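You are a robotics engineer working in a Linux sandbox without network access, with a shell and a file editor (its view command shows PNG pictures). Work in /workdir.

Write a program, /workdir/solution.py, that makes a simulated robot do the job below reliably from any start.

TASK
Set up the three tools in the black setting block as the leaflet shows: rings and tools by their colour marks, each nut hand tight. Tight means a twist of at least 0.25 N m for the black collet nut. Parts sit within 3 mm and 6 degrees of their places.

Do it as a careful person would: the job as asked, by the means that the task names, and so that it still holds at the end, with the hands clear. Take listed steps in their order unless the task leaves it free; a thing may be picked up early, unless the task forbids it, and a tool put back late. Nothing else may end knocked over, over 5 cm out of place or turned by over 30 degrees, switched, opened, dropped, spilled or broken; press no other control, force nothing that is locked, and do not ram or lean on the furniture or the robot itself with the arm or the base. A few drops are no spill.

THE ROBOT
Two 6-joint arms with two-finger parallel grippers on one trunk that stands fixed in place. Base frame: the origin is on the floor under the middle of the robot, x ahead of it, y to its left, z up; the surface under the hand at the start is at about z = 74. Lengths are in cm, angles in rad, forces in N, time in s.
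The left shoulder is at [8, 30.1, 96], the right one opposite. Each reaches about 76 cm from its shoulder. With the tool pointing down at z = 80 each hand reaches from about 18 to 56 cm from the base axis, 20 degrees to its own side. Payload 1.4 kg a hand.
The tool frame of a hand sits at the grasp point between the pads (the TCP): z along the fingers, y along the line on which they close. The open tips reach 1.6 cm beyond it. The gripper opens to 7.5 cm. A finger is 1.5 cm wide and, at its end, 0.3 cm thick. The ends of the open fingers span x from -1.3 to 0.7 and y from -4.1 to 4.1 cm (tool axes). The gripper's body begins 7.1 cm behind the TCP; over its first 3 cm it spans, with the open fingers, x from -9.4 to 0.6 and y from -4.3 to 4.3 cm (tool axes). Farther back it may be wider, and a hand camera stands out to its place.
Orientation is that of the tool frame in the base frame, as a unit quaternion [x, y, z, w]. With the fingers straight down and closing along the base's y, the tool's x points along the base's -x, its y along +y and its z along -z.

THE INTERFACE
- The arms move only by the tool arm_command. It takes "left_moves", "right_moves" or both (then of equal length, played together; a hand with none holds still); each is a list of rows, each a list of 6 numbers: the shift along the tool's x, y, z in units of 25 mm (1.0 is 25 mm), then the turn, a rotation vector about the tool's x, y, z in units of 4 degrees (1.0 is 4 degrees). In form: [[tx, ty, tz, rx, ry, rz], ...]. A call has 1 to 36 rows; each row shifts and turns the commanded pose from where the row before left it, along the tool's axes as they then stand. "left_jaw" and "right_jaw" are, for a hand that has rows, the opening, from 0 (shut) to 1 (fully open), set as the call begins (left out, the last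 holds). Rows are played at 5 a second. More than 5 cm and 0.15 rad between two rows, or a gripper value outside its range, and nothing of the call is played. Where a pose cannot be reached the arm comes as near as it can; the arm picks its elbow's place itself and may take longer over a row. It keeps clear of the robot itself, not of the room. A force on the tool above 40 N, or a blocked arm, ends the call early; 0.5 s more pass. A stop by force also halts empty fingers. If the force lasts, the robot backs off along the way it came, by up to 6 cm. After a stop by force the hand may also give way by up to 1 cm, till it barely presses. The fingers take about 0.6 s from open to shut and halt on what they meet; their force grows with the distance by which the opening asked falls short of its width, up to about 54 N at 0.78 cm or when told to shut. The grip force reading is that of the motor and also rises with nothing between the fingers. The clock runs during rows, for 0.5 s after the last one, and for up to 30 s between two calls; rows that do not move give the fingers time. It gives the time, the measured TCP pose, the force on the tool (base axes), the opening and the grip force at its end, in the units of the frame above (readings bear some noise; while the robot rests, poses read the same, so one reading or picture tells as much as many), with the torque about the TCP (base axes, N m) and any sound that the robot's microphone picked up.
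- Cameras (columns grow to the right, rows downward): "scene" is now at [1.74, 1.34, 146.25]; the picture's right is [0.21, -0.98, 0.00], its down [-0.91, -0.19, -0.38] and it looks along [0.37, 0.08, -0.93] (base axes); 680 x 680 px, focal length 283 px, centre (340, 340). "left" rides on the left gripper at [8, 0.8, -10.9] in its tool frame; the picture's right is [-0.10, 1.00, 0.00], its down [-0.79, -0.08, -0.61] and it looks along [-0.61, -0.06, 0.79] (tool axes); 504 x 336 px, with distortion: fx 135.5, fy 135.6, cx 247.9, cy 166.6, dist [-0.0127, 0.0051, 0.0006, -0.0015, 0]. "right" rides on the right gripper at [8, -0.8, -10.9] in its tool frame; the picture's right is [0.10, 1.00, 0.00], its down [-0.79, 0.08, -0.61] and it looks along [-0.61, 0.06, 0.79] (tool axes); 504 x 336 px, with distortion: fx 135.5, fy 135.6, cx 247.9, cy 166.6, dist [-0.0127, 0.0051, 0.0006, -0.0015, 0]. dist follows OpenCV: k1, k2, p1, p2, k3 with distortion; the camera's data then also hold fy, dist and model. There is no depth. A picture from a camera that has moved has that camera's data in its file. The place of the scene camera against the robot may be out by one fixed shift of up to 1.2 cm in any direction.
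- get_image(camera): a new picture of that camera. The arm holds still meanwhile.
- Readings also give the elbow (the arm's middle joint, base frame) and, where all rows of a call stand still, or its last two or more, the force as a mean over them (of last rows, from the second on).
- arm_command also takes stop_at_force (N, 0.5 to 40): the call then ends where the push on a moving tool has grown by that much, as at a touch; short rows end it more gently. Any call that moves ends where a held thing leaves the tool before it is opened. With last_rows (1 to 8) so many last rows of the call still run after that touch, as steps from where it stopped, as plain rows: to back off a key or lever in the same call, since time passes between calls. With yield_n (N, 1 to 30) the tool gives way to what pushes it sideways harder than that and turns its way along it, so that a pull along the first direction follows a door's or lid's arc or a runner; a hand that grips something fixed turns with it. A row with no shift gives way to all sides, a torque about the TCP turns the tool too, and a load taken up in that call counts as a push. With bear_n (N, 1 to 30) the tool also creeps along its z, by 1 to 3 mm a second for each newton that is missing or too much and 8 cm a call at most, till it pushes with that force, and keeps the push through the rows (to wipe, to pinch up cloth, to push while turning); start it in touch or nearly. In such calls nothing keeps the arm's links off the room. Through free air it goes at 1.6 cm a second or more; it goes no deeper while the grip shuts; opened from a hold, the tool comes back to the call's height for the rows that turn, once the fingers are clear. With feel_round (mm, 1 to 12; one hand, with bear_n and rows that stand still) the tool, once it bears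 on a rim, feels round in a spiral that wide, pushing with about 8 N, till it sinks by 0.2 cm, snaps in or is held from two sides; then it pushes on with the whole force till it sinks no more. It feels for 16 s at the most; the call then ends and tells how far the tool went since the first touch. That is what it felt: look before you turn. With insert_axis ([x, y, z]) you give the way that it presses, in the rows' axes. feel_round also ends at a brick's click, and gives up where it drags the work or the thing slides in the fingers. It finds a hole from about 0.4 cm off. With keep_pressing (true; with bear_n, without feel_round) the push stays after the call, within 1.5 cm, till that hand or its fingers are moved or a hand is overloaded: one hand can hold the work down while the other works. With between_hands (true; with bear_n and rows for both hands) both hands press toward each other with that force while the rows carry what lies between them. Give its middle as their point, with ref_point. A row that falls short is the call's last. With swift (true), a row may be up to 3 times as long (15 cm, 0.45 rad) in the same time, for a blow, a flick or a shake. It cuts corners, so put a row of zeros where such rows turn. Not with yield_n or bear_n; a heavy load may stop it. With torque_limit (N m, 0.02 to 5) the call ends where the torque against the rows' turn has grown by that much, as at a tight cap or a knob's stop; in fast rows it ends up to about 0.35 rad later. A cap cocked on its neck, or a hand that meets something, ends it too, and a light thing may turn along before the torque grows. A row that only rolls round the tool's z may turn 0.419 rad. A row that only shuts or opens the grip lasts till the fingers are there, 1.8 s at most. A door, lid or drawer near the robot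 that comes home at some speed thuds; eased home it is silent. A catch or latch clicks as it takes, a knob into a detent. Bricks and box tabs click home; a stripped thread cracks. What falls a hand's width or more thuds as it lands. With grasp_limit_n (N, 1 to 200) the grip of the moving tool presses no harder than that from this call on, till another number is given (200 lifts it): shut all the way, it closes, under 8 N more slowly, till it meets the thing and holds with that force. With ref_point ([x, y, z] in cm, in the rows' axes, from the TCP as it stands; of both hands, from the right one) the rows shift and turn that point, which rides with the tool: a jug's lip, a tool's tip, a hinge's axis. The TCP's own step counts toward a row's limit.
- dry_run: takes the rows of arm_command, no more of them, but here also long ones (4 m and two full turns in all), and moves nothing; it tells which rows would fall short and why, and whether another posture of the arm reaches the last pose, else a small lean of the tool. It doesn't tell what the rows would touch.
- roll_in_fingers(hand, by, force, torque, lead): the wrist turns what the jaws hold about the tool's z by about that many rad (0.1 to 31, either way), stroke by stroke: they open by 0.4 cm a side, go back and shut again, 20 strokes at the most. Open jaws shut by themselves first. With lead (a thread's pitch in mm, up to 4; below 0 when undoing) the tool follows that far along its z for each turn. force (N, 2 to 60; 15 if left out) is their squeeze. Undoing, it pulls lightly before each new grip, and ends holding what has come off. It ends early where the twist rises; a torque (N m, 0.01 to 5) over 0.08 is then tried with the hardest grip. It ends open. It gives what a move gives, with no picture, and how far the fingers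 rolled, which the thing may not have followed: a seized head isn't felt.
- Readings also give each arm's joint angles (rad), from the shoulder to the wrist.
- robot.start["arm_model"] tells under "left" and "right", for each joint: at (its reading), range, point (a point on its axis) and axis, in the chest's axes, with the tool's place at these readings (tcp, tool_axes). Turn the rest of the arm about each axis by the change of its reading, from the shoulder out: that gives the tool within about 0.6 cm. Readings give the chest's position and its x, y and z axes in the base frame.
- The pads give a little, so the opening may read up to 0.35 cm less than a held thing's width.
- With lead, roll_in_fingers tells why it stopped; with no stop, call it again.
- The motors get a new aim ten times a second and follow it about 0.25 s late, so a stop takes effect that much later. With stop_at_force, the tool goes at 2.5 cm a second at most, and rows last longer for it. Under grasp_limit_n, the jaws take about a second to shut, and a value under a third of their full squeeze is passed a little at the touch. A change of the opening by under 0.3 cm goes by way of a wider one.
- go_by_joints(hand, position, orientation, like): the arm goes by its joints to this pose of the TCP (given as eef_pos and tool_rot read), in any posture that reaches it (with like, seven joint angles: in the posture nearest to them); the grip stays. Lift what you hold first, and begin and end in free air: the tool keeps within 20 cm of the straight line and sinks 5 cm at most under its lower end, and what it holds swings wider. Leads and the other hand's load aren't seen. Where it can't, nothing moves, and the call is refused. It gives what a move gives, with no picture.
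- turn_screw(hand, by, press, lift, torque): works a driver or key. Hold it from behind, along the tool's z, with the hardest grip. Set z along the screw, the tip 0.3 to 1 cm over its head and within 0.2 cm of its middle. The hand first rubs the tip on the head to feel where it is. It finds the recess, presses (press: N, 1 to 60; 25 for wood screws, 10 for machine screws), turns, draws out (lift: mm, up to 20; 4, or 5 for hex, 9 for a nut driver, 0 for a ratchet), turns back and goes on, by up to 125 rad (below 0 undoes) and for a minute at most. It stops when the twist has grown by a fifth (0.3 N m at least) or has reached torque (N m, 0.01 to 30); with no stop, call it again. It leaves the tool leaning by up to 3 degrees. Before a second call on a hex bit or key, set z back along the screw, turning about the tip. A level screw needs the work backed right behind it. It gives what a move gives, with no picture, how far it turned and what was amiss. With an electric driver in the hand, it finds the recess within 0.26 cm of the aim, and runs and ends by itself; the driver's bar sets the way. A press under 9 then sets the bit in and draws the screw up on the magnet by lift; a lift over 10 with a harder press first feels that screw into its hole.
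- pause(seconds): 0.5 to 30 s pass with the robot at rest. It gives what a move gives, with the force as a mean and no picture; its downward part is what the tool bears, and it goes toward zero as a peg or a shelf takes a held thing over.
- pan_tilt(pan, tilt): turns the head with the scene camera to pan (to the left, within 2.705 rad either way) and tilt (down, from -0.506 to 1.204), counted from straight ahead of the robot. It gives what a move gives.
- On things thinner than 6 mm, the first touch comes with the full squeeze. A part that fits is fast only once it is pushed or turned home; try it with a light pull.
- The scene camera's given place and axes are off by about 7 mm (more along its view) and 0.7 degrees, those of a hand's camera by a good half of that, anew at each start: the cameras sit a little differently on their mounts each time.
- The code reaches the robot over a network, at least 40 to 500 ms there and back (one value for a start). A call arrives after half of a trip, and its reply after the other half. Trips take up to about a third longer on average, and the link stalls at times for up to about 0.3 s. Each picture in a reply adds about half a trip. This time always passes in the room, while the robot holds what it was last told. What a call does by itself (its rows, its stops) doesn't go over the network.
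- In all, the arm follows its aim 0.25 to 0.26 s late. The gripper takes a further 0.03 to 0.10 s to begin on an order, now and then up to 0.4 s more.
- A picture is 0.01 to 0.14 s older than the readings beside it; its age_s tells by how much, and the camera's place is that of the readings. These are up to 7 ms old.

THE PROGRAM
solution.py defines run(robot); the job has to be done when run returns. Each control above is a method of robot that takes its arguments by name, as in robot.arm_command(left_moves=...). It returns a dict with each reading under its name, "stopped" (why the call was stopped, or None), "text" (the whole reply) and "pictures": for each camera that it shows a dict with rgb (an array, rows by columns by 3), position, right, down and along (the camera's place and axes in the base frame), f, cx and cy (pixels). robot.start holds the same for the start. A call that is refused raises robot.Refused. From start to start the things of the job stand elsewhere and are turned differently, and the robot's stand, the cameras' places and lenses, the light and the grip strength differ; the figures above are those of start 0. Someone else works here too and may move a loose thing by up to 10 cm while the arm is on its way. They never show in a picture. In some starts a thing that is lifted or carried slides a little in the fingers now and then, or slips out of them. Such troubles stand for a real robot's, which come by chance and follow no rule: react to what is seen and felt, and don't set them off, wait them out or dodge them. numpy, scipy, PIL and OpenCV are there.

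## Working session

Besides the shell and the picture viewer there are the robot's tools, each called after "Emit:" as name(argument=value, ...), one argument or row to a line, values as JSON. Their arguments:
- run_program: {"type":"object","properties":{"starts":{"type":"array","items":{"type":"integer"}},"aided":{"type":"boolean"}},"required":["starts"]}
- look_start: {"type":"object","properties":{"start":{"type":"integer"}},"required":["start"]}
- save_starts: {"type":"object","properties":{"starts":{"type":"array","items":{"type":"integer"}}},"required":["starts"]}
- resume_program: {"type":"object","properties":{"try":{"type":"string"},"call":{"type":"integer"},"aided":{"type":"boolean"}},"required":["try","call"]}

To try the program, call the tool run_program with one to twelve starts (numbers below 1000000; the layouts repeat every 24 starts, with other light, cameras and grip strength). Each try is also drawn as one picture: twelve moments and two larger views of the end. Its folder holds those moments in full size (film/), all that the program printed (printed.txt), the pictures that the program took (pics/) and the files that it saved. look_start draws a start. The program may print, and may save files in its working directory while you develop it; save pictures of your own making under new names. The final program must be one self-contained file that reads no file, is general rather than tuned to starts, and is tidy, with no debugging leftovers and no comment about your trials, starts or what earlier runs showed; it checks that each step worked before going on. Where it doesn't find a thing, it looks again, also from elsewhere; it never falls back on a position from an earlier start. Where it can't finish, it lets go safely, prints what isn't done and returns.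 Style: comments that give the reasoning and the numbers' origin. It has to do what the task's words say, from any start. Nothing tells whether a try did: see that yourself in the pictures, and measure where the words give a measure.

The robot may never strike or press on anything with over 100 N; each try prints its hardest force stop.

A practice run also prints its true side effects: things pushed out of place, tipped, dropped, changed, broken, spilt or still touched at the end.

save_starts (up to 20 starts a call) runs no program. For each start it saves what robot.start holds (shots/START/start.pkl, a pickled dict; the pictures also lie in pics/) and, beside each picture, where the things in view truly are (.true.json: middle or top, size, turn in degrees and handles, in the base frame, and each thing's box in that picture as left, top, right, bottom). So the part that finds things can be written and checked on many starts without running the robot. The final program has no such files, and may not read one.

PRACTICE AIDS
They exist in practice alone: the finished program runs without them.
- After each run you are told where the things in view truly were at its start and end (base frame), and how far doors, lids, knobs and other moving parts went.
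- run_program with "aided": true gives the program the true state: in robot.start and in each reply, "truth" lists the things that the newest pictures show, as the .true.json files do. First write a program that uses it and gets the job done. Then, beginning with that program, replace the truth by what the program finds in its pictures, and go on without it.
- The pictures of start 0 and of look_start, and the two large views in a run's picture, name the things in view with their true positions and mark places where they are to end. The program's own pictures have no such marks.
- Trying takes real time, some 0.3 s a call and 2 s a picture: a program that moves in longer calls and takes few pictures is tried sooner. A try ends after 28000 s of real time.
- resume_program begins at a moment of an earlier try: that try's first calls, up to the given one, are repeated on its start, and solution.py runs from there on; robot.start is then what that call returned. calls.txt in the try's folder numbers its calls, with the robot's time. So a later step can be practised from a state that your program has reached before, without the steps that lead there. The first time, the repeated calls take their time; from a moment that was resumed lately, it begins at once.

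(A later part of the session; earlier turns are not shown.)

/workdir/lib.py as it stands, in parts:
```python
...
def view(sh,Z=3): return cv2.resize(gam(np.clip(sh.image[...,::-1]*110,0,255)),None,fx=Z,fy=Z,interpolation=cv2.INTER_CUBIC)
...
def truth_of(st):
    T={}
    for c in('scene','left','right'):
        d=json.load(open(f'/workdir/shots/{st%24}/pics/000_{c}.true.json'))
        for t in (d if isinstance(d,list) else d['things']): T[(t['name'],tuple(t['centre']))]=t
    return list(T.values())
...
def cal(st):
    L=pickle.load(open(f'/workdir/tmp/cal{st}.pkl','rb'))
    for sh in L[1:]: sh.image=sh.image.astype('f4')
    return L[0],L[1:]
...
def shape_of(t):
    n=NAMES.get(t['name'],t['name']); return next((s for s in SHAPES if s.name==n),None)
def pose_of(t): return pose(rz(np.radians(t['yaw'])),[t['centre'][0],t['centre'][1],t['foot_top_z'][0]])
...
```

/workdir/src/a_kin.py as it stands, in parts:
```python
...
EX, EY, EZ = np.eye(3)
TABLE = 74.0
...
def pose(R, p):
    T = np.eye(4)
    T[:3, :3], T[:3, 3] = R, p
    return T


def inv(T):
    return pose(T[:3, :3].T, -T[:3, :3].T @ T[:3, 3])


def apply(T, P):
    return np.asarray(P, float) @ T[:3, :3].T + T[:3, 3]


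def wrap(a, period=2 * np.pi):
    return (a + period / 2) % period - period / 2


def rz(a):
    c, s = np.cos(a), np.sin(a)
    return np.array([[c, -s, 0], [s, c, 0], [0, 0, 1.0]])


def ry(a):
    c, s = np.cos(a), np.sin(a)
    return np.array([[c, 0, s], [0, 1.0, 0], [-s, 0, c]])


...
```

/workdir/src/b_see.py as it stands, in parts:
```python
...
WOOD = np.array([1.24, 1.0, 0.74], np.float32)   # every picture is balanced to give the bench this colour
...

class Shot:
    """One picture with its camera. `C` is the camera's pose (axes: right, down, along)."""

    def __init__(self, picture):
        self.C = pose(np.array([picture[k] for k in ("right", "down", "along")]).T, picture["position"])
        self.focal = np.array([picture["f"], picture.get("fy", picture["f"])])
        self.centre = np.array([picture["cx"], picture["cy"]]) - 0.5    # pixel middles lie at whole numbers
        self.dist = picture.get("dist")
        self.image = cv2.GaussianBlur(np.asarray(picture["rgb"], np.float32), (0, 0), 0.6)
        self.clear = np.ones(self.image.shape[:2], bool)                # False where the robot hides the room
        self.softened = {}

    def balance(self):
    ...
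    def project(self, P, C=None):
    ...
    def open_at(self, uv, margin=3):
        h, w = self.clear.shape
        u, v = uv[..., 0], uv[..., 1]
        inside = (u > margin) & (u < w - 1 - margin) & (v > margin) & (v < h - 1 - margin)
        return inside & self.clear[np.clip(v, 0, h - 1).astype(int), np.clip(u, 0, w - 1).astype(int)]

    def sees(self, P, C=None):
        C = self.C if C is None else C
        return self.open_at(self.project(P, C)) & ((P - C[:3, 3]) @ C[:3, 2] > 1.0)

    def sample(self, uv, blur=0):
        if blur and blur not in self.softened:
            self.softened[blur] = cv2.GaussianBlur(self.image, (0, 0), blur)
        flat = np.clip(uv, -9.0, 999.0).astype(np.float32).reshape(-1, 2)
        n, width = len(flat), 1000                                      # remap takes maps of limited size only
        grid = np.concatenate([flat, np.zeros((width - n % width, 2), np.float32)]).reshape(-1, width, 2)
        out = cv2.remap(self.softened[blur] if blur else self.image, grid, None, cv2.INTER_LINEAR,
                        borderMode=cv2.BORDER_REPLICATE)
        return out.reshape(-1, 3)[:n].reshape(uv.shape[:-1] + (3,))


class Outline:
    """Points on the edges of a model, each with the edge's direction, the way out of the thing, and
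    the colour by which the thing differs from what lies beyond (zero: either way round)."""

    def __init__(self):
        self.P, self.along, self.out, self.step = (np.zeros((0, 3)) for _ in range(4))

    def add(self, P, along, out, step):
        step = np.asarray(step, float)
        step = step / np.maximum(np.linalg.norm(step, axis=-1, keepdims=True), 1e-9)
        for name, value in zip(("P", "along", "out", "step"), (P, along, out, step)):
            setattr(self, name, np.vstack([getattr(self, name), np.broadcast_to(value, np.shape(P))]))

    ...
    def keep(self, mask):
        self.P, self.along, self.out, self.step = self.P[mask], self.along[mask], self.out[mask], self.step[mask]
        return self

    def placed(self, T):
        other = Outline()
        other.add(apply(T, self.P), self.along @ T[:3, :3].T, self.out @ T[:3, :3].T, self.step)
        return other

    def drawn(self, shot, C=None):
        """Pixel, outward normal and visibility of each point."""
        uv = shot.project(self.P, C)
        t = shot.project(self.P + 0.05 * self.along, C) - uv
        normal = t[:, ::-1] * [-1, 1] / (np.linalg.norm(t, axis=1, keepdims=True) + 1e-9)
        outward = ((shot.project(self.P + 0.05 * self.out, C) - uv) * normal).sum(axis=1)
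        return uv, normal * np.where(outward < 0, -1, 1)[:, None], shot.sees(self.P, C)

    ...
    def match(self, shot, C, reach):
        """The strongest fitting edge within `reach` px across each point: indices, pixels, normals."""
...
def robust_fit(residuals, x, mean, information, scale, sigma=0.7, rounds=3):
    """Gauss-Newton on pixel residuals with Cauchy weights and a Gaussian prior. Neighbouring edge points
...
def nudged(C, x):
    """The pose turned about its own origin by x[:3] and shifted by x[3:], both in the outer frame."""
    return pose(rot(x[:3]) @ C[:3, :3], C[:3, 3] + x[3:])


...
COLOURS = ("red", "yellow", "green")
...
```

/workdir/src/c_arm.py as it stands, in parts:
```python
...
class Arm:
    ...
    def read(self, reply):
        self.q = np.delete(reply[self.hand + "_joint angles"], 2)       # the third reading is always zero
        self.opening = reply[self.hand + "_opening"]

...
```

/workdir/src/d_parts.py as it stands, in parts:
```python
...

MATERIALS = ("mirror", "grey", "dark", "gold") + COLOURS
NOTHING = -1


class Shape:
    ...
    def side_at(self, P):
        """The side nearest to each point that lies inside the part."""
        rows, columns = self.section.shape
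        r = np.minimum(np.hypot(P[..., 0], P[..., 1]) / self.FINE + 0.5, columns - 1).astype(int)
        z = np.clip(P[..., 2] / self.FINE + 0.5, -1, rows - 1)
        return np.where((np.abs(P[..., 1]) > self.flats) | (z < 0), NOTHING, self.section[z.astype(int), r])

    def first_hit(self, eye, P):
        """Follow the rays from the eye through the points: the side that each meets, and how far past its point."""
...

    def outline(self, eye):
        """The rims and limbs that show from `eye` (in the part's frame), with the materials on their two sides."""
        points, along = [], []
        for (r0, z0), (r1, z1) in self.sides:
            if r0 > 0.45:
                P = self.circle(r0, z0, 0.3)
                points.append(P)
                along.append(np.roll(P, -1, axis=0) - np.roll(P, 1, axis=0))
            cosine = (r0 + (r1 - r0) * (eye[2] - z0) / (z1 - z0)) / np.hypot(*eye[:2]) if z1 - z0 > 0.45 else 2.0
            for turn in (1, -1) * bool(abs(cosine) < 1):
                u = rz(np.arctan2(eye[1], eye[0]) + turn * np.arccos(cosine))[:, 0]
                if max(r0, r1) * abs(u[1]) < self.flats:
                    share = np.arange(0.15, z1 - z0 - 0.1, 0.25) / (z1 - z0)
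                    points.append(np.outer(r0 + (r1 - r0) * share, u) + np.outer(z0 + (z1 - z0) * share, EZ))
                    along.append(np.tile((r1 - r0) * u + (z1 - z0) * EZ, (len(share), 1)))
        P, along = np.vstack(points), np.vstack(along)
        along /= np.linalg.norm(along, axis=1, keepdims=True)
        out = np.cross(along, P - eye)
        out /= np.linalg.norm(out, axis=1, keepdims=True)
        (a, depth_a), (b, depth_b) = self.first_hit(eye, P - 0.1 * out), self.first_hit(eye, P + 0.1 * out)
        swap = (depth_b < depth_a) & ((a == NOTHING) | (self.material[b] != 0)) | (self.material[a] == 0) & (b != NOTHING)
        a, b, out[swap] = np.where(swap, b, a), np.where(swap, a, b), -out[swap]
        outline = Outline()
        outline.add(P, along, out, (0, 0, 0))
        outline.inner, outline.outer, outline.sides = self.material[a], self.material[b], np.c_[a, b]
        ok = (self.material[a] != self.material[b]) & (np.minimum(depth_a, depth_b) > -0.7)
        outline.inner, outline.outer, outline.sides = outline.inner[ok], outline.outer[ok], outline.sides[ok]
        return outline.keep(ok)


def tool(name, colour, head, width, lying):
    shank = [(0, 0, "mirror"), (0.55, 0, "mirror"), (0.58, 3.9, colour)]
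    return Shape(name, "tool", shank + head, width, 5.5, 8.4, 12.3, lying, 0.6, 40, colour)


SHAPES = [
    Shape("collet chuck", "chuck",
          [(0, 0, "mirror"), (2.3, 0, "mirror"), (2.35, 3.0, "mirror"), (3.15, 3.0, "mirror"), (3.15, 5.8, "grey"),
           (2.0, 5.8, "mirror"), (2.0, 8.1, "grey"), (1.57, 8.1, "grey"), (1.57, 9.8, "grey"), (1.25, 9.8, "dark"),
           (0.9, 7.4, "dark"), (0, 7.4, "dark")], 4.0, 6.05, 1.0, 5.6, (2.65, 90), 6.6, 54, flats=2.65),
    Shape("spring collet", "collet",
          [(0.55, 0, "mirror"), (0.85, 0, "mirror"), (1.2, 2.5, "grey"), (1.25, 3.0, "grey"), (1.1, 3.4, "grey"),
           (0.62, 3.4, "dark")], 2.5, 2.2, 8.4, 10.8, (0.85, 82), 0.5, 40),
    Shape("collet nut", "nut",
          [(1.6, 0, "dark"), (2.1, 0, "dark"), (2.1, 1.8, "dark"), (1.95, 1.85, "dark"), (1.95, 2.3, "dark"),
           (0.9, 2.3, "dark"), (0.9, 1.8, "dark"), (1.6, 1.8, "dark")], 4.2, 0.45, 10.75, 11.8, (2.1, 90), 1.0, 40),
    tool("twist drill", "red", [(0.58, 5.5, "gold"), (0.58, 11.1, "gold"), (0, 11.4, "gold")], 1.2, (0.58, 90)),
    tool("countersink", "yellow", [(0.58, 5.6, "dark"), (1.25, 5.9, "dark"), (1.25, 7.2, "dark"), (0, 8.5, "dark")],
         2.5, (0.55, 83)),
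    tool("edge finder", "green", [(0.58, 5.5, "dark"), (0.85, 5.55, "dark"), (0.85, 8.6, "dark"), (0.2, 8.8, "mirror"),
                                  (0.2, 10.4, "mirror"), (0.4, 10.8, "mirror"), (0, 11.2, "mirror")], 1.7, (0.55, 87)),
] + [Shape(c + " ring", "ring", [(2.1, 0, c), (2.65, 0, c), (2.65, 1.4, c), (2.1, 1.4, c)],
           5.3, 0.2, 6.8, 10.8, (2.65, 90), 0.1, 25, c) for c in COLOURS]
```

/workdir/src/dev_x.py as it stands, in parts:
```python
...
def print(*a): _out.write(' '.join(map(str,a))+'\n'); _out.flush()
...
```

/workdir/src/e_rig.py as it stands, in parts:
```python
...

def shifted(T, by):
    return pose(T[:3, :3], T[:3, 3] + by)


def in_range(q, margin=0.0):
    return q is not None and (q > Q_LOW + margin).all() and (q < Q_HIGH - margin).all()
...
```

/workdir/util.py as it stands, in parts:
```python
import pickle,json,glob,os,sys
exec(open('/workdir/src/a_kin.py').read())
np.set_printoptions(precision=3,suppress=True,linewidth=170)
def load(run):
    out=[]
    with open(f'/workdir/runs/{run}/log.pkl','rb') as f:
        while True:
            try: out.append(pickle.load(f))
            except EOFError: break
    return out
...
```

View /workdir/tmp/a.png

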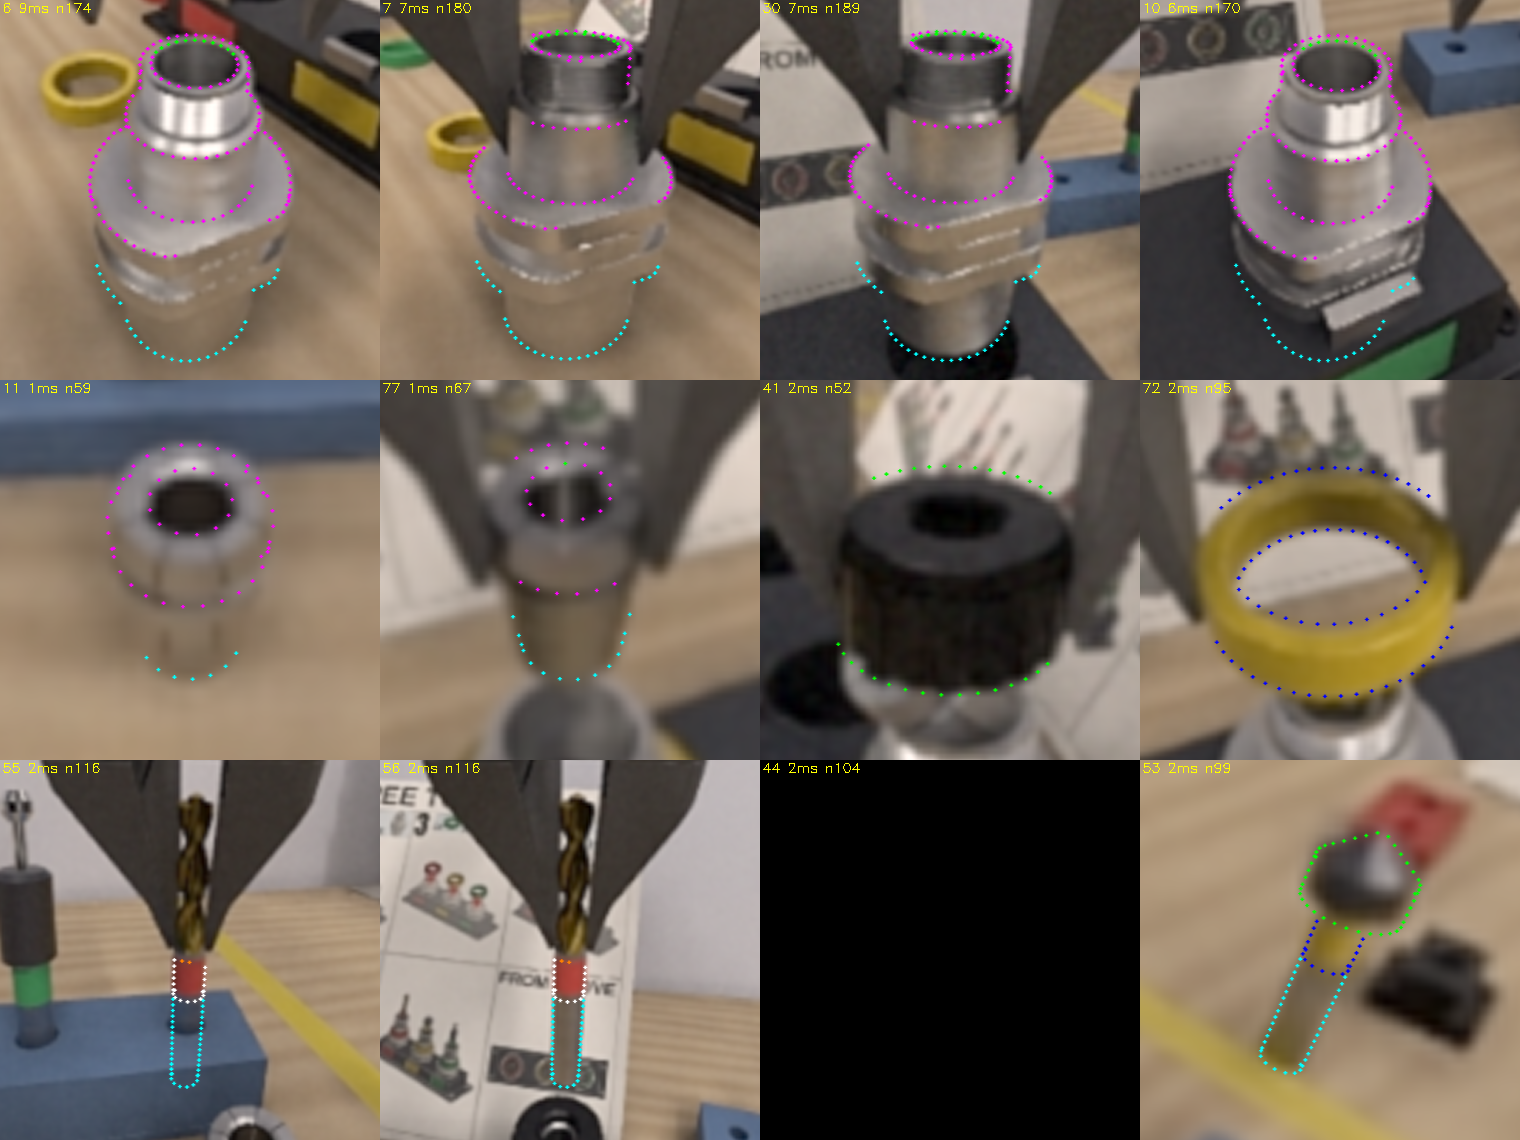

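```bash
cd /workdir && python3 - <<'E'
s=open('src/d_parts.py').read()
s=s.replace("""        return np.where((np.abs(P[..., 1]) > self.flats) | (z < 0), NOTHING, self.section[z.astype(int), r])
""","""        side, across = np.where(z < 0, NOTHING, self.section[z.astype(int), r]), np.abs(P[..., 1]) - self.flats
        return np.where(across > 0, NOTHING, np.where(across > -0.06, np.minimum(side, 0), side))   # flats are as side 0
""")
open('src/d_parts.py','w').write(s)
E
cat > t11.py <<'E'
exec(open('lib.py').read())
from collections import defaultdict
S=pickle.load(open('tmp/close.pkl','rb'))
for st in range(24,36):
    o,L=cal(st)
    for sh in L: sh.truth=truth_of(st); S.append(sh)
col=defaultdict(list); off=defaultdict(list)
for sh in S:
    for t in sh.truth:
        s=shape_of(t)
        if not s or t['tilt']>0 : continue
        T=pose_of(t); c=np.array(t['centre'])
        if not sh.sees(c[None])[0]: continue
        px=np.linalg.norm(sh.project(c+sh.C[:3,0])-sh.project(c))
        if px<3 or c[2]>80.5: continue
        eye=apply(inv(T),sh.C[:3,3]); P=s.skin[::3]; a,d=s.first_hit(eye,P); ok=np.abs(d)<.1
        for e in np.eye(3)[:2]:
            for sg in(1,-1): ok&=s.first_hit(eye,P+sg*(1.0/px)*(e@sh.C[:3,:3].T@T[:3,:3]))[0]==a
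        W=apply(T,P); ok&=sh.sees(W); rgb=sh.sample(sh.project(W))
        for k in set(a[ok]): col[s.name,k].append(np.median(rgb[ok&(a==k)],0))
        if px>5 and sh.dist is not None:
            o0=s.outline(eye); o=o0.placed(T); i,f,n=o.match(sh,sh.C,2); r=((f-sh.project(o.P[i]))*n).sum(1)/px
            for k in set(map(tuple,o0.sides[i])): off[s.name,k].append(np.median(r[(o0.sides[i]==k).all(1)]))
def feat(c): c=np.array(c)+.06; return np.stack([np.log(c.mean(-1)),np.log(c[...,0]/c[...,1]),np.log(c[...,2]/c[...,1])],-1)
np.set_printoptions(precision=2)
for k in sorted(col):
    if len(col[k])>8: s=[s for s in SHAPES if s.name==k[0]][0]; f=feat(col[k]); print(k[0],int(k[1]),MATERIALS[s.material[k[1]]],len(f),*np.percentile(f,[5,50,95],0))
print(feat(WOOD))
for k in sorted(off):
    if len(off[k])>8: print(k[0],tuple(map(int,k[1])),len(off[k]),np.percentile(off[k],[15,50,85]))
E
python3 t11.py
```

```text
collet chuck 0 mirror 289 [-0.72  0.06 -0.38] [-0.2   0.17 -0.23] [-0.01  0.21 -0.02]
collet chuck 1 mirror 315 [-1.21  0.02 -0.44] [-0.34  0.19 -0.27] [-0.08  0.21  0.05]
collet chuck 3 mirror 334 [-0.76  0.06 -0.25] [-0.24  0.14 -0.17] [ 0.01  0.19 -0.02]
collet chuck 4 grey 334 [-0.2   0.05 -0.11] [ 0.    0.07 -0.03] [0.22 0.13 0.01]
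collet chuck 5 mirror 336 [-0.43  0.06 -0.23] [-0.14  0.11 -0.11] [ 0.13  0.19 -0.04]
collet chuck 7 grey 330 [-0.49  0.04 -0.07] [ 0.13  0.06 -0.03] [ 0.67  0.09 -0.  ]
collet chuck 9 dark 283 [-1.7   0.03 -0.11] [-0.74  0.06 -0.05] [-0.43  0.14  0.  ]
collet chuck 10 dark 22 [-1.24  0.02 -0.04] [-1.02  0.04  0.  ] [-0.84  0.06  0.03]
collet nut 1 dark 274 [-2.16  0.17 -0.46] [-1.62  0.24 -0.31] [-0.67  0.32 -0.17]
collet nut 4 dark 283 [-1.85  0.03 -0.16] [-1.51  0.08 -0.02] [-0.66  0.19  0.08]
collet nut 7 dark 114 [-2.72 -0.04 -0.16] [-2.54  0.05 -0.04] [-2.12  0.19  0.06]
countersink 1 mirror 99 [-0.91  0.15 -0.62] [-0.47  0.21 -0.31] [-0.33  0.23 -0.18]
countersink 2 yellow 75 [-0.54  0.21 -1.48] [-0.35  0.25 -1.05] [-0.04  0.28 -0.67]
countersink 4 dark 94 [-1.28  0.12 -0.65] [-1.    0.21 -0.33] [-0.51  0.3  -0.08]
countersink 5 dark 98 [-0.9   0.04 -0.12] [-0.52  0.07 -0.  ] [-0.16  0.15  0.06]
edge finder 1 mirror 134 [-0.67 -0.25  0.23] [-0.48 -0.21  0.27] [-0.25 -0.15  0.3 ]
edge finder 2 green 126 [-0.92 -0.79 -0.51] [-0.66 -0.61 -0.34] [-0.43 -0.39 -0.2 ]
edge finder 4 dark 134 [-1.36 -0.16 -0.21] [-1.21  0.08 -0.06] [-1.02  0.15  0.16]
edge finder 5 dark 106 [-0.89  0.03 -0.14] [-0.68  0.1  -0.04] [-0.36  0.16  0.06]
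edge finder 6 mirror 36 [-0.77  0.03 -0.29] [-0.4   0.15 -0.16] [-0.06  0.19  0.03]
edge finder 8 mirror 57 [ 0.07  0.04 -0.09] [ 0.35  0.06 -0.04] [ 0.68  0.1  -0.01]
green ring 1 green 87 [-1.08 -0.69 -0.7 ] [-0.62 -0.5  -0.62] [-0.37  0.01  0.07]
green ring 2 green 98 [-0.37 -0.62 -0.55] [-0.24 -0.44 -0.5 ] [-0.09 -0.2  -0.41]
green ring 3 green 97 [-0.83 -0.79 -0.7 ] [-0.67 -0.65 -0.64] [-0.41 -0.46 -0.56]
red ring 1 red 80 [-1.13  0.04 -0.35] [-0.67  0.95 -0.26] [-0.35  1.11  0.08]
red ring 2 red 89 [-0.45  0.66 -0.23] [-0.19  0.85 -0.17] [-0.05  1.01 -0.09]
red ring 3 red 86 [-0.99  0.13 -0.3 ] [-0.76  1.03 -0.23] [-0.43  1.19 -0.04]
spring collet 1 mirror 300 [-0.72  0.17 -0.63] [-0.48  0.2  -0.27] [-0.25  0.22 -0.21]
spring collet 2 grey 110 [-0.71  0.06 -0.26] [-0.53  0.14 -0.14] [-0.29  0.19  0.01]
spring collet 5 dark 216 [-2.2   0.03 -0.24] [-1.18  0.08 -0.04] [-0.3   0.2   0.03]
twist drill 1 mirror 123 [-0.71 -0.27  0.09] [-0.47 -0.21  0.27] [-0.31 -0.14  0.3 ]
twist drill 2 red 122 [-1.08  0.28 -0.24] [-0.65  0.85 -0.  ] [-0.42  1.04  0.16]
twist drill 3 gold 123 [-0.73  0.21 -1.01] [-0.54  0.29 -0.68] [-0.3   0.33 -0.38]
twist drill 4 gold 82 [-0.43  0.18 -0.84] [-0.1   0.23 -0.53] [ 0.19  0.27 -0.34]
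yellow ring 1 yellow 78 [-0.64  0.23 -1.54] [-0.4   0.27 -1.32] [-0.16  0.29 -0.95]
yellow ring 2 yellow 103 [-0.12  0.2  -1.1 ] [ 0.19  0.21 -0.87] [ 0.28  0.23 -0.75]
yellow ring 3 yellow 92 [-0.81  0.24 -1.61] [-0.49  0.27 -1.38] [-0.17  0.3  -1.06]
[ 0.05  0.2  -0.28]
collet chuck (0, -1) 94 [-0.21 -0.11 -0.01]
collet chuck (1, -1) 126 [-0.13 -0.04  0.08]
collet chuck (3, -1) 128 [-0.24 -0.14 -0.04]
collet chuck (4, -1) 136 [-0.08 -0.02  0.02]
collet chuck (4, 0) 125 [-0.07  0.04  0.12]
collet chuck (4, 3) 137 [0.01 0.08 0.14]
collet chuck (4, 5) 136 [-0.09 -0.02  0.05]
collet chuck (5, -1) 30 [-0.05  0.01  0.12]
collet chuck (6, -1) 122 [-0.07 -0.01  0.08]
collet chuck (6, 0) 12 [-0.36 -0.05  0.11]
collet chuck (6, 5) 135 [-0.15 -0.03  0.04]
collet chuck (7, -1) 56 [-0.05  0.05  0.16]
collet chuck (7, 9) 19 [-0.08 -0.03  0.12]
collet chuck (8, -1) 124 [-0.28 -0.09  0.02]
collet chuck (8, 9) 120 [-0.07  0.    0.08]
collet chuck (8, 10) 35 [-0.12 -0.02  0.11]
collet chuck (9, -1) 22 [-0.16 -0.1  -0.01]
collet chuck (9, 8) 106 [-0.13 -0.06  0.07]
collet nut (1, -1) 110 [-0.08 -0.01  0.04]
collet nut (2, -1) 114 [-0.06 -0.01  0.05]
collet nut (3, -1) 51 [-0.13 -0.06  0.06]
collet nut (4, -1) 117 [-0.14 -0.07 -0.  ]
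collet nut (5, -1) 27 [-0.08 -0.01  0.07]
collet nut (7, -1) 40 [-0.05 -0.01  0.04]
countersink (1, -1) 26 [-0.03  0.    0.04]
countersink (2, -1) 20 [-0.04  0.02  0.07]
countersink (2, 1) 18 [-0.23 -0.12 -0.04]
countersink (4, -1) 25 [-0.19 -0.12 -0.01]
countersink (4, 2) 15 [-0.18 -0.16 -0.01]
countersink (5, -1) 25 [-0.06  0.01  0.07]
edge finder (1, -1) 42 [-0.02  0.03  0.1 ]
edge finder (2, -1) 41 [-0.03  0.    0.03]
edge finder (2, 1) 40 [-0.17 -0.12 -0.07]
edge finder (4, -1) 43 [-0.07 -0.01  0.02]
edge finder (4, 2) 41 [-0.18 -0.13 -0.09]
edge finder (5, -1) 42 [-0.05 -0.01  0.02]
edge finder (5, 6) 30 [-0.03  0.06  0.18]
edge finder (6, -1) 38 [-0.07  0.    0.09]
green ring (1, -1) 31 [-0.09 -0.04  0.01]
green ring (2, -1) 32 [-0.08 -0.04  0.  ]
green ring (3, -1) 32 [-0.03  0.01  0.06]
red ring (1, -1) 20 [-0.06 -0.01  0.05]
red ring (2, -1) 20 [-0.1  -0.07  0.01]
red ring (3, -1) 20 [-0.01  0.02  0.05]
spring collet (1, -1) 110 [-0.    0.06  0.09]
spring collet (2, -1) 89 [-0.14 -0.01  0.07]
spring collet (2, 1) 105 [-0.12 -0.02  0.13]
spring collet (3, -1) 117 [-0.18 -0.07  0.  ]
spring collet (3, 1) 25 [-0.22 -0.08  0.04]
spring collet (4, -1) 117 [-0.09 -0.03  0.02]
spring collet (4, 5) 119 [-0.07 -0.    0.07]
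spring collet (5, 4) 38 [-0.24 -0.14 -0.08]
twist drill (1, -1) 38 [-0.02  0.03  0.1 ]
twist drill (2, -1) 40 [-0.05  0.    0.04]
twist drill (2, 1) 38 [-0.2  -0.14 -0.08]
twist drill (3, -1) 38 [-0.15 -0.08 -0.04]
twist drill (3, 2) 40 [-0.16 -0.05  0.04]
twist drill (4, -1) 35 [-0.23 -0.14 -0.06]
yellow ring (1, -1) 30 [-0.15 -0.01  0.03]
yellow ring (2, -1) 30 [-0.09 -0.07 -0.02]
yellow ring (3, -1) 28 [-0.25  0.01  0.2 ]
```

```bash
cd /workdir && python3 - <<'E'
s=open('src/d_parts.py').read()
s=s.replace('''(2.35, 3.0, "mirror"), (3.15, 3.0, "mirror"), (3.15, 5.8, "grey"),''','''(2.3, 3.2, "mirror"), (3.12, 3.2, "mirror"), (3.15, 5.75, "grey"),''')
s=s.replace('''(1.57, 9.8, "grey"), (1.25, 9.8, "dark")''','''(1.55, 9.75, "grey"), (1.22, 9.78, "dark")''').replace('(0, 0, "mirror"), (2.3, 0,','(0, 0, "mirror"), (2.2, 0,')
s=s.replace('''(0.85, 0, "mirror"), (1.2, 2.5, "grey"), (1.25, 3.0, "grey"), (1.1, 3.4, "grey"),
           (0.62, 3.4, "dark")]''','''(0.9, 0, "mirror"), (1.25, 2.5, "mirror"), (1.2, 3.1, "grey"), (1.05, 3.4, "grey"),
           (0.58, 3.35, "dark")]''')
s=s.replace('(1.95, 2.3, "dark")','(1.87, 2.3, "dark")').replace('(0.58, 3.9, colour)','(0.58, 4.05, colour)').replace('(0.55, 0, "mirror"), (0.58, 4','(0.58, 0, "mirror"), (0.58, 4')
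s=s.replace('[(0.58, 5.5, "gold"), (0.58, 11.1, "gold")','[(0.58, 5.55, "gold"), (0.48, 11.1, "gold")').replace('(0.58, 5.6, "dark"), (1.25, 5.9, "dark")','(0.58, 5.7, "dark"), (1.2, 6.1, "dark")').replace('[(0.58, 5.5, "dark"), (0.85, 5.55, "dark")','[(0.58, 5.65, "dark"), (0.85, 5.7, "dark")')
s=s.replace('(2.65, 1.4, c), (2.1, 1.4, c)','(2.6, 1.36, c), (2.12, 1.4, c)')
s=s.replace('''MATERIALS = ("mirror", "grey", "dark", "gold") + COLOURS
NOTHING = -1
''','''MATERIALS = ("mirror", "grey", "dark", "gold") + COLOURS + ("wood",)
NOTHING = -1


def materials(shot):
    """How much each pixel looks like each material, 0 to 1. The bounds lie between the values that the
    surfaces show in balanced pictures: wood has a redness of 0.2 and a blueness of -0.28, steel 0.07 and -0.03.
    Upright steel mirrors the bench and has no look of its own."""
    def ramp(x, none, full):
        return np.clip((x - none) / (full - none), 0, 1)

    if shot.materials is None:
        rgb = np.log(shot.image + 0.06)
        light, red, blue = rgb.mean(axis=-1), rgb[..., 0] - rgb[..., 1], rgb[..., 2] - rgb[..., 1]
        warm = ramp(abs(red - 0.23), 0.3, 0.15)
        shot.materials = np.stack([
            np.zeros_like(light),
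            ramp(abs(blue), 0.22, 0.09) * ramp(abs(red - 0.07), 0.25, 0.12) * ramp(light, -1.0, -0.5),
            ramp(light, -0.3, -1.0) * ramp(abs(red - 0.12), 0.45, 0.3) * ramp(abs(blue + 0.15), 0.55, 0.35),
            ramp(blue, -0.35, -0.6) * warm,
            ramp(red, 0.35, 0.7) * ramp(blue, -0.7, -0.4),
            ramp(blue, -0.45, -0.8) * warm,
            ramp(red, 0.0, -0.35) * ramp(blue, 0.0, -0.2),
            ramp(abs(blue + 0.3), 0.17, 0.09) * ramp(abs(red - 0.2), 0.12, 0.06) * ramp(light, -1.1, -0.7)], axis=-1)
    return shot.materials
''')
s=s.replace('''    def outline(self, eye):
        """The rims and limbs that show from `eye` (in the part's frame), with the materials on their two sides."""
        points, along = [], []
''','''    def outline(self, T, shot):
        """The rims and limbs that the picture shows of the part at pose T, with the materials on their two sides."""
        eye, points, along = apply(inv(T), shot.C[:3, 3]), [], []
''')
a=s.index("        outline = Outline()\n"); b=s.index("def tool(")
s=s[:a]+'''        ok = (self.material[a] != self.material[b]) & (np.minimum(depth_a, depth_b) > -0.7)
        ok &= shot.sees(apply(T, P)) & (apply(T, P)[:, 2] > self.sunk)
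        outline = Outline()
        outline.add(P[ok], along[ok], out[ok], (0, 0, 0))
        return outline.placed(T), np.maximum(self.material[np.c_[a, b][ok]], 0)


'''.replace(" & (apply(T, P)[:, 2] > self.sunk)","")+s[b:]
s+='''

def evidence(shape, T, shots, nudges=np.zeros((1, 6))):
    """For each small move of the part about its middle: how well the two sides of its outline show the
    materials that they should (-1 to 1). Also the weight of what is in view."""
    middle, total, weight = apply(T, shape.height / 2 * EZ), np.zeros(len(nudges)), 0.0
    for shot in shots:
        sharpness = shot.focal[0] / np.linalg.norm(middle - shot.C[:3, 3])          # px per cm
        if sharpness < 2.5:
            continue
        outline, sides = shape.outline(T, shot)
        outline, sides = outline.keep(sides[:, 0] > 0), sides[sides[:, 0] > 0]
        if not len(sides):
            continue
        across = max(1.1, 0.16 * sharpness) * outline.drawn(shot)[1][:, None]
        uv = shot.project(outline.P[:, None] + nudges[:, 3:] + np.cross(nudges[:, :3], (outline.P - middle)[:, None]))
        step = sample(materials(shot), uv - across) - sample(materials(shot), uv + across)
        rows = np.arange(len(sides))
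        g = (step[rows, :, sides[:, 0]] - step[rows, :, sides[:, 1]]) / (1 + (sides[:, 1:] > 0))
        total, weight = total + min(sharpness, 8) * g.sum(axis=0), weight + min(sharpness, 8) * len(g)
    return total / max(weight, 60.0), weight


def moved(shape, T, x):
    """The pose after a turn x[:3] about the part's middle and a shift x[3:]."""
    half = pose(np.eye(3), shape.height / 2 * EZ)
    return nudged(T @ half, x) @ inv(half)


def search(shape, T, shots, spread, rounds=(1.0, 0.35)):
    """The best of poses drawn round T, in narrowing rounds. The columns of `spread` are the ways the pose may be off."""
    draws = np.random.default_rng(1).uniform(-1.7, 1.7, (300, spread.shape[1]))
    draws[0] = 0
    for scale in rounds:
        nudges = scale * draws @ spread.T
        scores = evidence(shape, T, shots, nudges)[0]
        T = moved(shape, T, nudges[np.argmax(scores)])
    return T, scores.max()


def fit_part(shape, T, shots, spread, reaches=(3, 2, 2)):
    """Fit the outline to the pictures' edges. Returns the pose and the share of the points that lie on an edge."""
    x, information, share = np.zeros(spread.shape[1]), np.eye(spread.shape[1]), 0.0
    for reach in reaches:
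        at, seen, count = moved(shape, T, spread @ x), [], 0
        for shot in shots:
            outline = shape.outline(at, shot)[0]
            if len(outline.P):
                index, found, normal = outline.match(shot, shot.C, reach)
                seen.append((shot, apply(inv(at), outline.P[index]), found, normal))
                count += len(outline.P)
        if count < 10:
            return T, 0.0
        x, _, r = robust_fit(lambda v: np.concatenate([
            ((shot.project(apply(moved(shape, T, spread @ v), P)) - found) * normal).sum(axis=1)
            for shot, P, found, normal in seen]), x, np.zeros(len(x)), information, reach / 3, sigma=1.5)
        share = (np.abs(r) < 1.0).sum() / count
    return moved(shape, T, spread @ x), share


def freedom(**ways):
    """A `spread` from named ways in the base frame: turns rx, ry, rz (rad) and shifts x, y, z (cm)."""
    return np.array([size * np.eye(6)[("rx", "ry", "rz", "x", "y", "z").index(way)] for way, size in ways.items()]).T


def best_spin(shape, T, shots):
    """The chuck turned about its axis till its flats fit."""
    turned = [T @ pose(rz(a), (0, 0, 0)) for a in np.radians(np.arange(0, 180, 15))]
    return max(turned, key=lambda U: evidence(shape, U, shots)[0][0])


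class Volume:
    """What the pictures show at each point of the space over the bench: the mean look of each material, and
    whether any of them sees bare wood through the point."""

    X, Y, Z, STEP = np.arange(23.0, 84.0, 0.5), np.arange(-70.0, 70.0, 0.5), np.arange(0.5, 12.0, 1.0), 0.5

    def __init__(self, shots):
        self.shots = shots
        P = np.stack(np.meshgrid(self.X, self.Y, TABLE + self.Z, indexing="ij"), axis=-1).astype(np.float32)
        total, count = np.zeros(P.shape[:3] + (len(MATERIALS),), np.float32), np.zeros(P.shape[:3], np.float32)
        self.bare = np.zeros(P.shape[:3], np.float32)
        for shot in shots:
            sharpness = shot.focal[0] / np.linalg.norm(P - shot.C[:3, 3], axis=-1)
            near = (sharpness > 2.3) & ((P - shot.C[:3, 3]) @ shot.C[:3, 2] > 1.0)
            uv = shot.project(P[near])
            weight, look = shot.open_at(uv) * sharpness[near], sample(materials(shot), uv)
            total[near] += weight[:, None] * look
            count[near] += weight
            self.bare[near] = np.maximum(self.bare[near], look[:, -1] * (weight > 0))
        self.seen = count > 0
        self.look = np.ascontiguousarray((total / np.maximum(count, 1.0)[..., None]).transpose(3, 2, 0, 1))

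    def response(self, shape, rest):
        """For each place on the bench, how much more the part's surfaces show there than round about."""
        P = shape.skin[np.abs(shape.first_hit(apply(inv(rest), (-25, 0, TABLE + 60)), shape.skin)[1]) < 0.15]
        material = shape.material[shape.side_at(P)]
        P = apply(rest, P)
        total, kinds = 0.0, set(material[material > 0])
        for kind in kinds:
            level = np.clip(P[material == kind, 2] - TABLE, 0, len(self.Z) - 1).astype(int)
            cell = np.round(P[material == kind, :2] / self.STEP).astype(int) + 16
            for z in set(level):
                kernel = np.zeros((33, 33), np.float32)
                np.add.at(kernel, tuple(cell[level == z].T), 1 / len(level) / len(kinds))
                total = total + cv2.filter2D(self.look[kind, z], -1, kernel)
        return total - cv2.GaussianBlur(total, (0, 0), 4.0)

    def candidates(self, shape, rests, count):
        """The likeliest poses among these ways of resting, each fitted and scored on its outline."""
        responses = np.array([self.response(shape, rest) for rest in rests])
        best, found = responses.max(axis=0), []
        peaks = np.argwhere((best == cv2.dilate(best, np.ones((7, 7)))) & (best > 0.03))
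        for i, j in sorted(peaks, key=lambda p: -best[tuple(p)])[:count]:
            T = shifted(rests[np.argmax(responses[:, i, j])], (self.X[i], self.Y[j], 0))
            shots = sorted((s for s in self.shots if s.sees(T[None, :3, 3] + EZ)[0]),
                           key=lambda s: np.linalg.norm(T[:3, 3] - s.C[:3, 3]) / s.focal[0])[:5]
            spread = freedom(x=0.45, y=0.45, rz=0.0 if T[2, 2] > 0.9 else 0.15)
            found.append(search(shape, T, shots, spread) + (shots, best[i, j]))
        return found


def rests(shape, upright):
    """Poses over the origin in which the part can rest on the bench."""
    if upright:
        return [pose(np.eye(3), TABLE * EZ)]
    height, tilt = shape.lying
    turned = [rz(a) @ ry(np.radians(tilt)) for a in np.radians(np.arange(0, 360, 22.5))]
    return [pose(R, (TABLE + height) * EZ - shape.height / 2 * R[:, 2] * (1, 1, 0)) for R in turned]
'''
open('src/d_parts.py','w').write(s)
s=open('src/b_see.py').read()
a=s.index("        flat = np.clip(uv, -9.0"); b=s.index("class Outline")
s=s[:a]+"        return sample(self.softened[blur] if blur else self.image, uv)\n\n\n"+s[b:]
s=s.replace('''class Shot:''','''def sample(image, uv):
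    """The image's channels at these pixels."""
    flat = np.clip(uv, -9.0, 999.0).astype(np.float32).reshape(-1, 2)
    n, width = len(flat), 1000                                          # remap takes maps of limited size only
    grid = np.concatenate([flat, np.zeros((width - n % width, 2), np.float32)]).reshape(-1, width, 2)
    out = cv2.remap(image, grid, None, cv2.INTER_LINEAR, borderMode=cv2.BORDER_REPLICATE)
    return out.reshape(-1, image.shape[2])[:n].reshape(uv.shape[:-1] + image.shape[2:])


class Shot:''').replace("        self.softened = {}\n","        self.softened, self.materials = {}, None\n")
open('src/b_see.py','w').write(s)
s=open('src/e_rig.py').read()
t='''def shifted(T, by):
    return pose(T[:3, :3], T[:3, 3] + by)


'''
open('src/e_rig.py','w').write(s.replace(t,''))
s=open('src/a_kin.py').read()
open('src/a_kin.py','w').write(s.replace("def wrap(",t+"def wrap("))
s=open('lib.py').read()
s=s.replace("    for sh in L[1:]: sh.image=sh.image.astype('f4')","    for sh in L[1:]: sh.image=sh.image.astype('f4'); sh.materials=None")
open('lib.py','w').write(s)
E
cat > t12.py <<'E'
exec(open('lib.py').read())
import time
np.set_printoptions(precision=2)
R={}
for st in range(24,36):
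    o,S=cal(st); TR=truth_of(st); t0=time.time(); V=Volume(S); t1=time.time()
    for s in SHAPES:
        tr=[t for t in TR if shape_of(t) is s]
        C=V.candidates(s,rests(s,True),5 if s.colour else 9)
        good=[];bad=[]
        for T,sc,sh,resp in C:
            t=min(TR,key=lambda t:np.linalg.norm(T[:2,3]-t['centre'][:2])); d=np.linalg.norm(T[:2,3]-t['centre'][:2])
            if t in tr and d<1.5: good.append((sc,resp,d))
            else: bad.append((sc,resp,st,t['name'] if d<3 else (T[:2,3]-o[:2]).round()))
        R.setdefault(s.name,[[],[],0]); R[s.name][0]+=good; R[s.name][1]+=bad; R[s.name][2]+=len(tr)
    print(st,'%.1f %.1f'%(t1-t0,time.time()-t1),end='; ')
print()
for k,(g,b,n) in R.items():
    g=np.array(g); print(k,len(g),'/',n,'score',np.percentile(g[:,0],[0,10,50]),'resp',np.percentile(g[:,1],[0,10,50]),'err',np.percentile(g[:,2],[50,90,100]))
    print('    bad',[('%.2f %.2f'%x[:2],x[2],str(x[3])) for x in sorted(b,key=lambda x:-x[0])[:4]])
E
python3 t12.py
```

```text
24 0.7 2.4; 25 0.6 2.2; 26 0.5 2.1; 27 0.6 2.4; 28 0.6 2.5; 29 0.7 2.6; 30 0.6 2.4; 31 0.6 2.5; 32 0.6 2.5; 33 0.7 2.5; 34 0.6 2.3; 35 0.6 2.3; 
collet chuck 36 / 36 score [0.21 0.29 0.39] resp [0.15 0.18 0.25] err [0.1  0.15 0.2 ]
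    bad [('0.12 0.15', 35, '[-5. 71.]'), ('0.11 0.13', 26, '[-5. 74.]'), ('0.10 0.14', 32, '[-5. 74.]'), ('0.10 0.18', 31, '[-29. -73.]')]
spring collet 32 / 36 score [0.47 0.65 0.72] resp [0.33 0.33 0.38] err [0.06 0.13 0.16]
    bad [('0.30 0.39', 29, 'square flange'), ('0.29 0.30', 28, '[-14.  54.]'), ('0.28 0.37', 30, '[-11. -50.]'), ('0.28 0.30', 27, '[-17.  76.]')]
collet nut 36 / 36 score [0.37 0.52 0.64] resp [0.29 0.37 0.4 ] err [0.09 0.14 0.26]
    bad [('0.27 0.25', 34, '[-3. 14.]'), ('0.27 0.31', 35, '[ -2. -49.]'), ('0.25 0.31', 32, '[ -2. -49.]'), ('0.25 0.23', 35, '[ -3. -14.]')]
twist drill 12 / 12 score [0.38 0.43 0.48] resp [0.33 0.36 0.42] err [0.2  0.23 0.26]
    bad [('0.19 0.22', 32, '[ -4. -40.]'), ('0.18 0.22', 27, 'countersink'), ('0.12 0.27', 25, 'red marker ring'), ('0.12 0.17', 32, '[  1. -40.]')]
countersink 12 / 12 score [0.35 0.41 0.53] resp [0.34 0.34 0.39] err [0.09 0.18 0.23]
    bad [('0.21 0.16', 29, 'edge finder'), ('0.19 0.27', 29, '[-17. -57.]'), ('0.17 0.24', 30, '[15. 37.]'), ('0.15 0.30', 27, '[-17. -56.]')]
edge finder 12 / 12 score [0.4  0.4  0.46] resp [0.4  0.42 0.48] err [0.15 0.18 0.25]
    bad [('0.21 0.17', 30, 'countersink'), ('0.15 0.31', 33, '[ -5. -12.]'), ('0.14 0.32', 25, '[-12.  33.]'), ('0.14 0.29', 24, '[ -4. -12.]')]
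red ring 12 / 12 score [0.77 0.78 0.81] resp [0.52 0.54 0.55] err [0.1  0.16 0.18]
    bad [('0.18 0.19', 31, '[  2. -58.]'), ('0.18 0.19', 27, '[  2. -58.]'), ('0.18 0.20', 26, '[  2. -58.]'), ('0.17 0.19', 35, '[  2. -58.]')]
yellow ring 12 / 12 score [0.57 0.61 0.67] resp [0.52 0.53 0.56] err [0.09 0.22 0.32]
    bad [('0.20 0.21', 28, '[-4.  0.]'), ('0.15 0.17', 24, '[-22.  42.]'), ('0.15 0.16', 24, '[-12.  42.]'), ('0.15 0.16', 25, '[-22.  42.]')]
green ring 12 / 12 score [0.75 0.78 0.82] resp [0.48 0.49 0.53] err [0.1  0.13 0.13]
    bad [('0.14 0.16', 25, '[ -4. -10.]'), ('0.13 0.15', 24, '[ -5. -10.]'), ('0.13 0.16', 33, '[ -4. -10.]'), ('0.13 0.17', 34, '[ -5. -10.]')]
```

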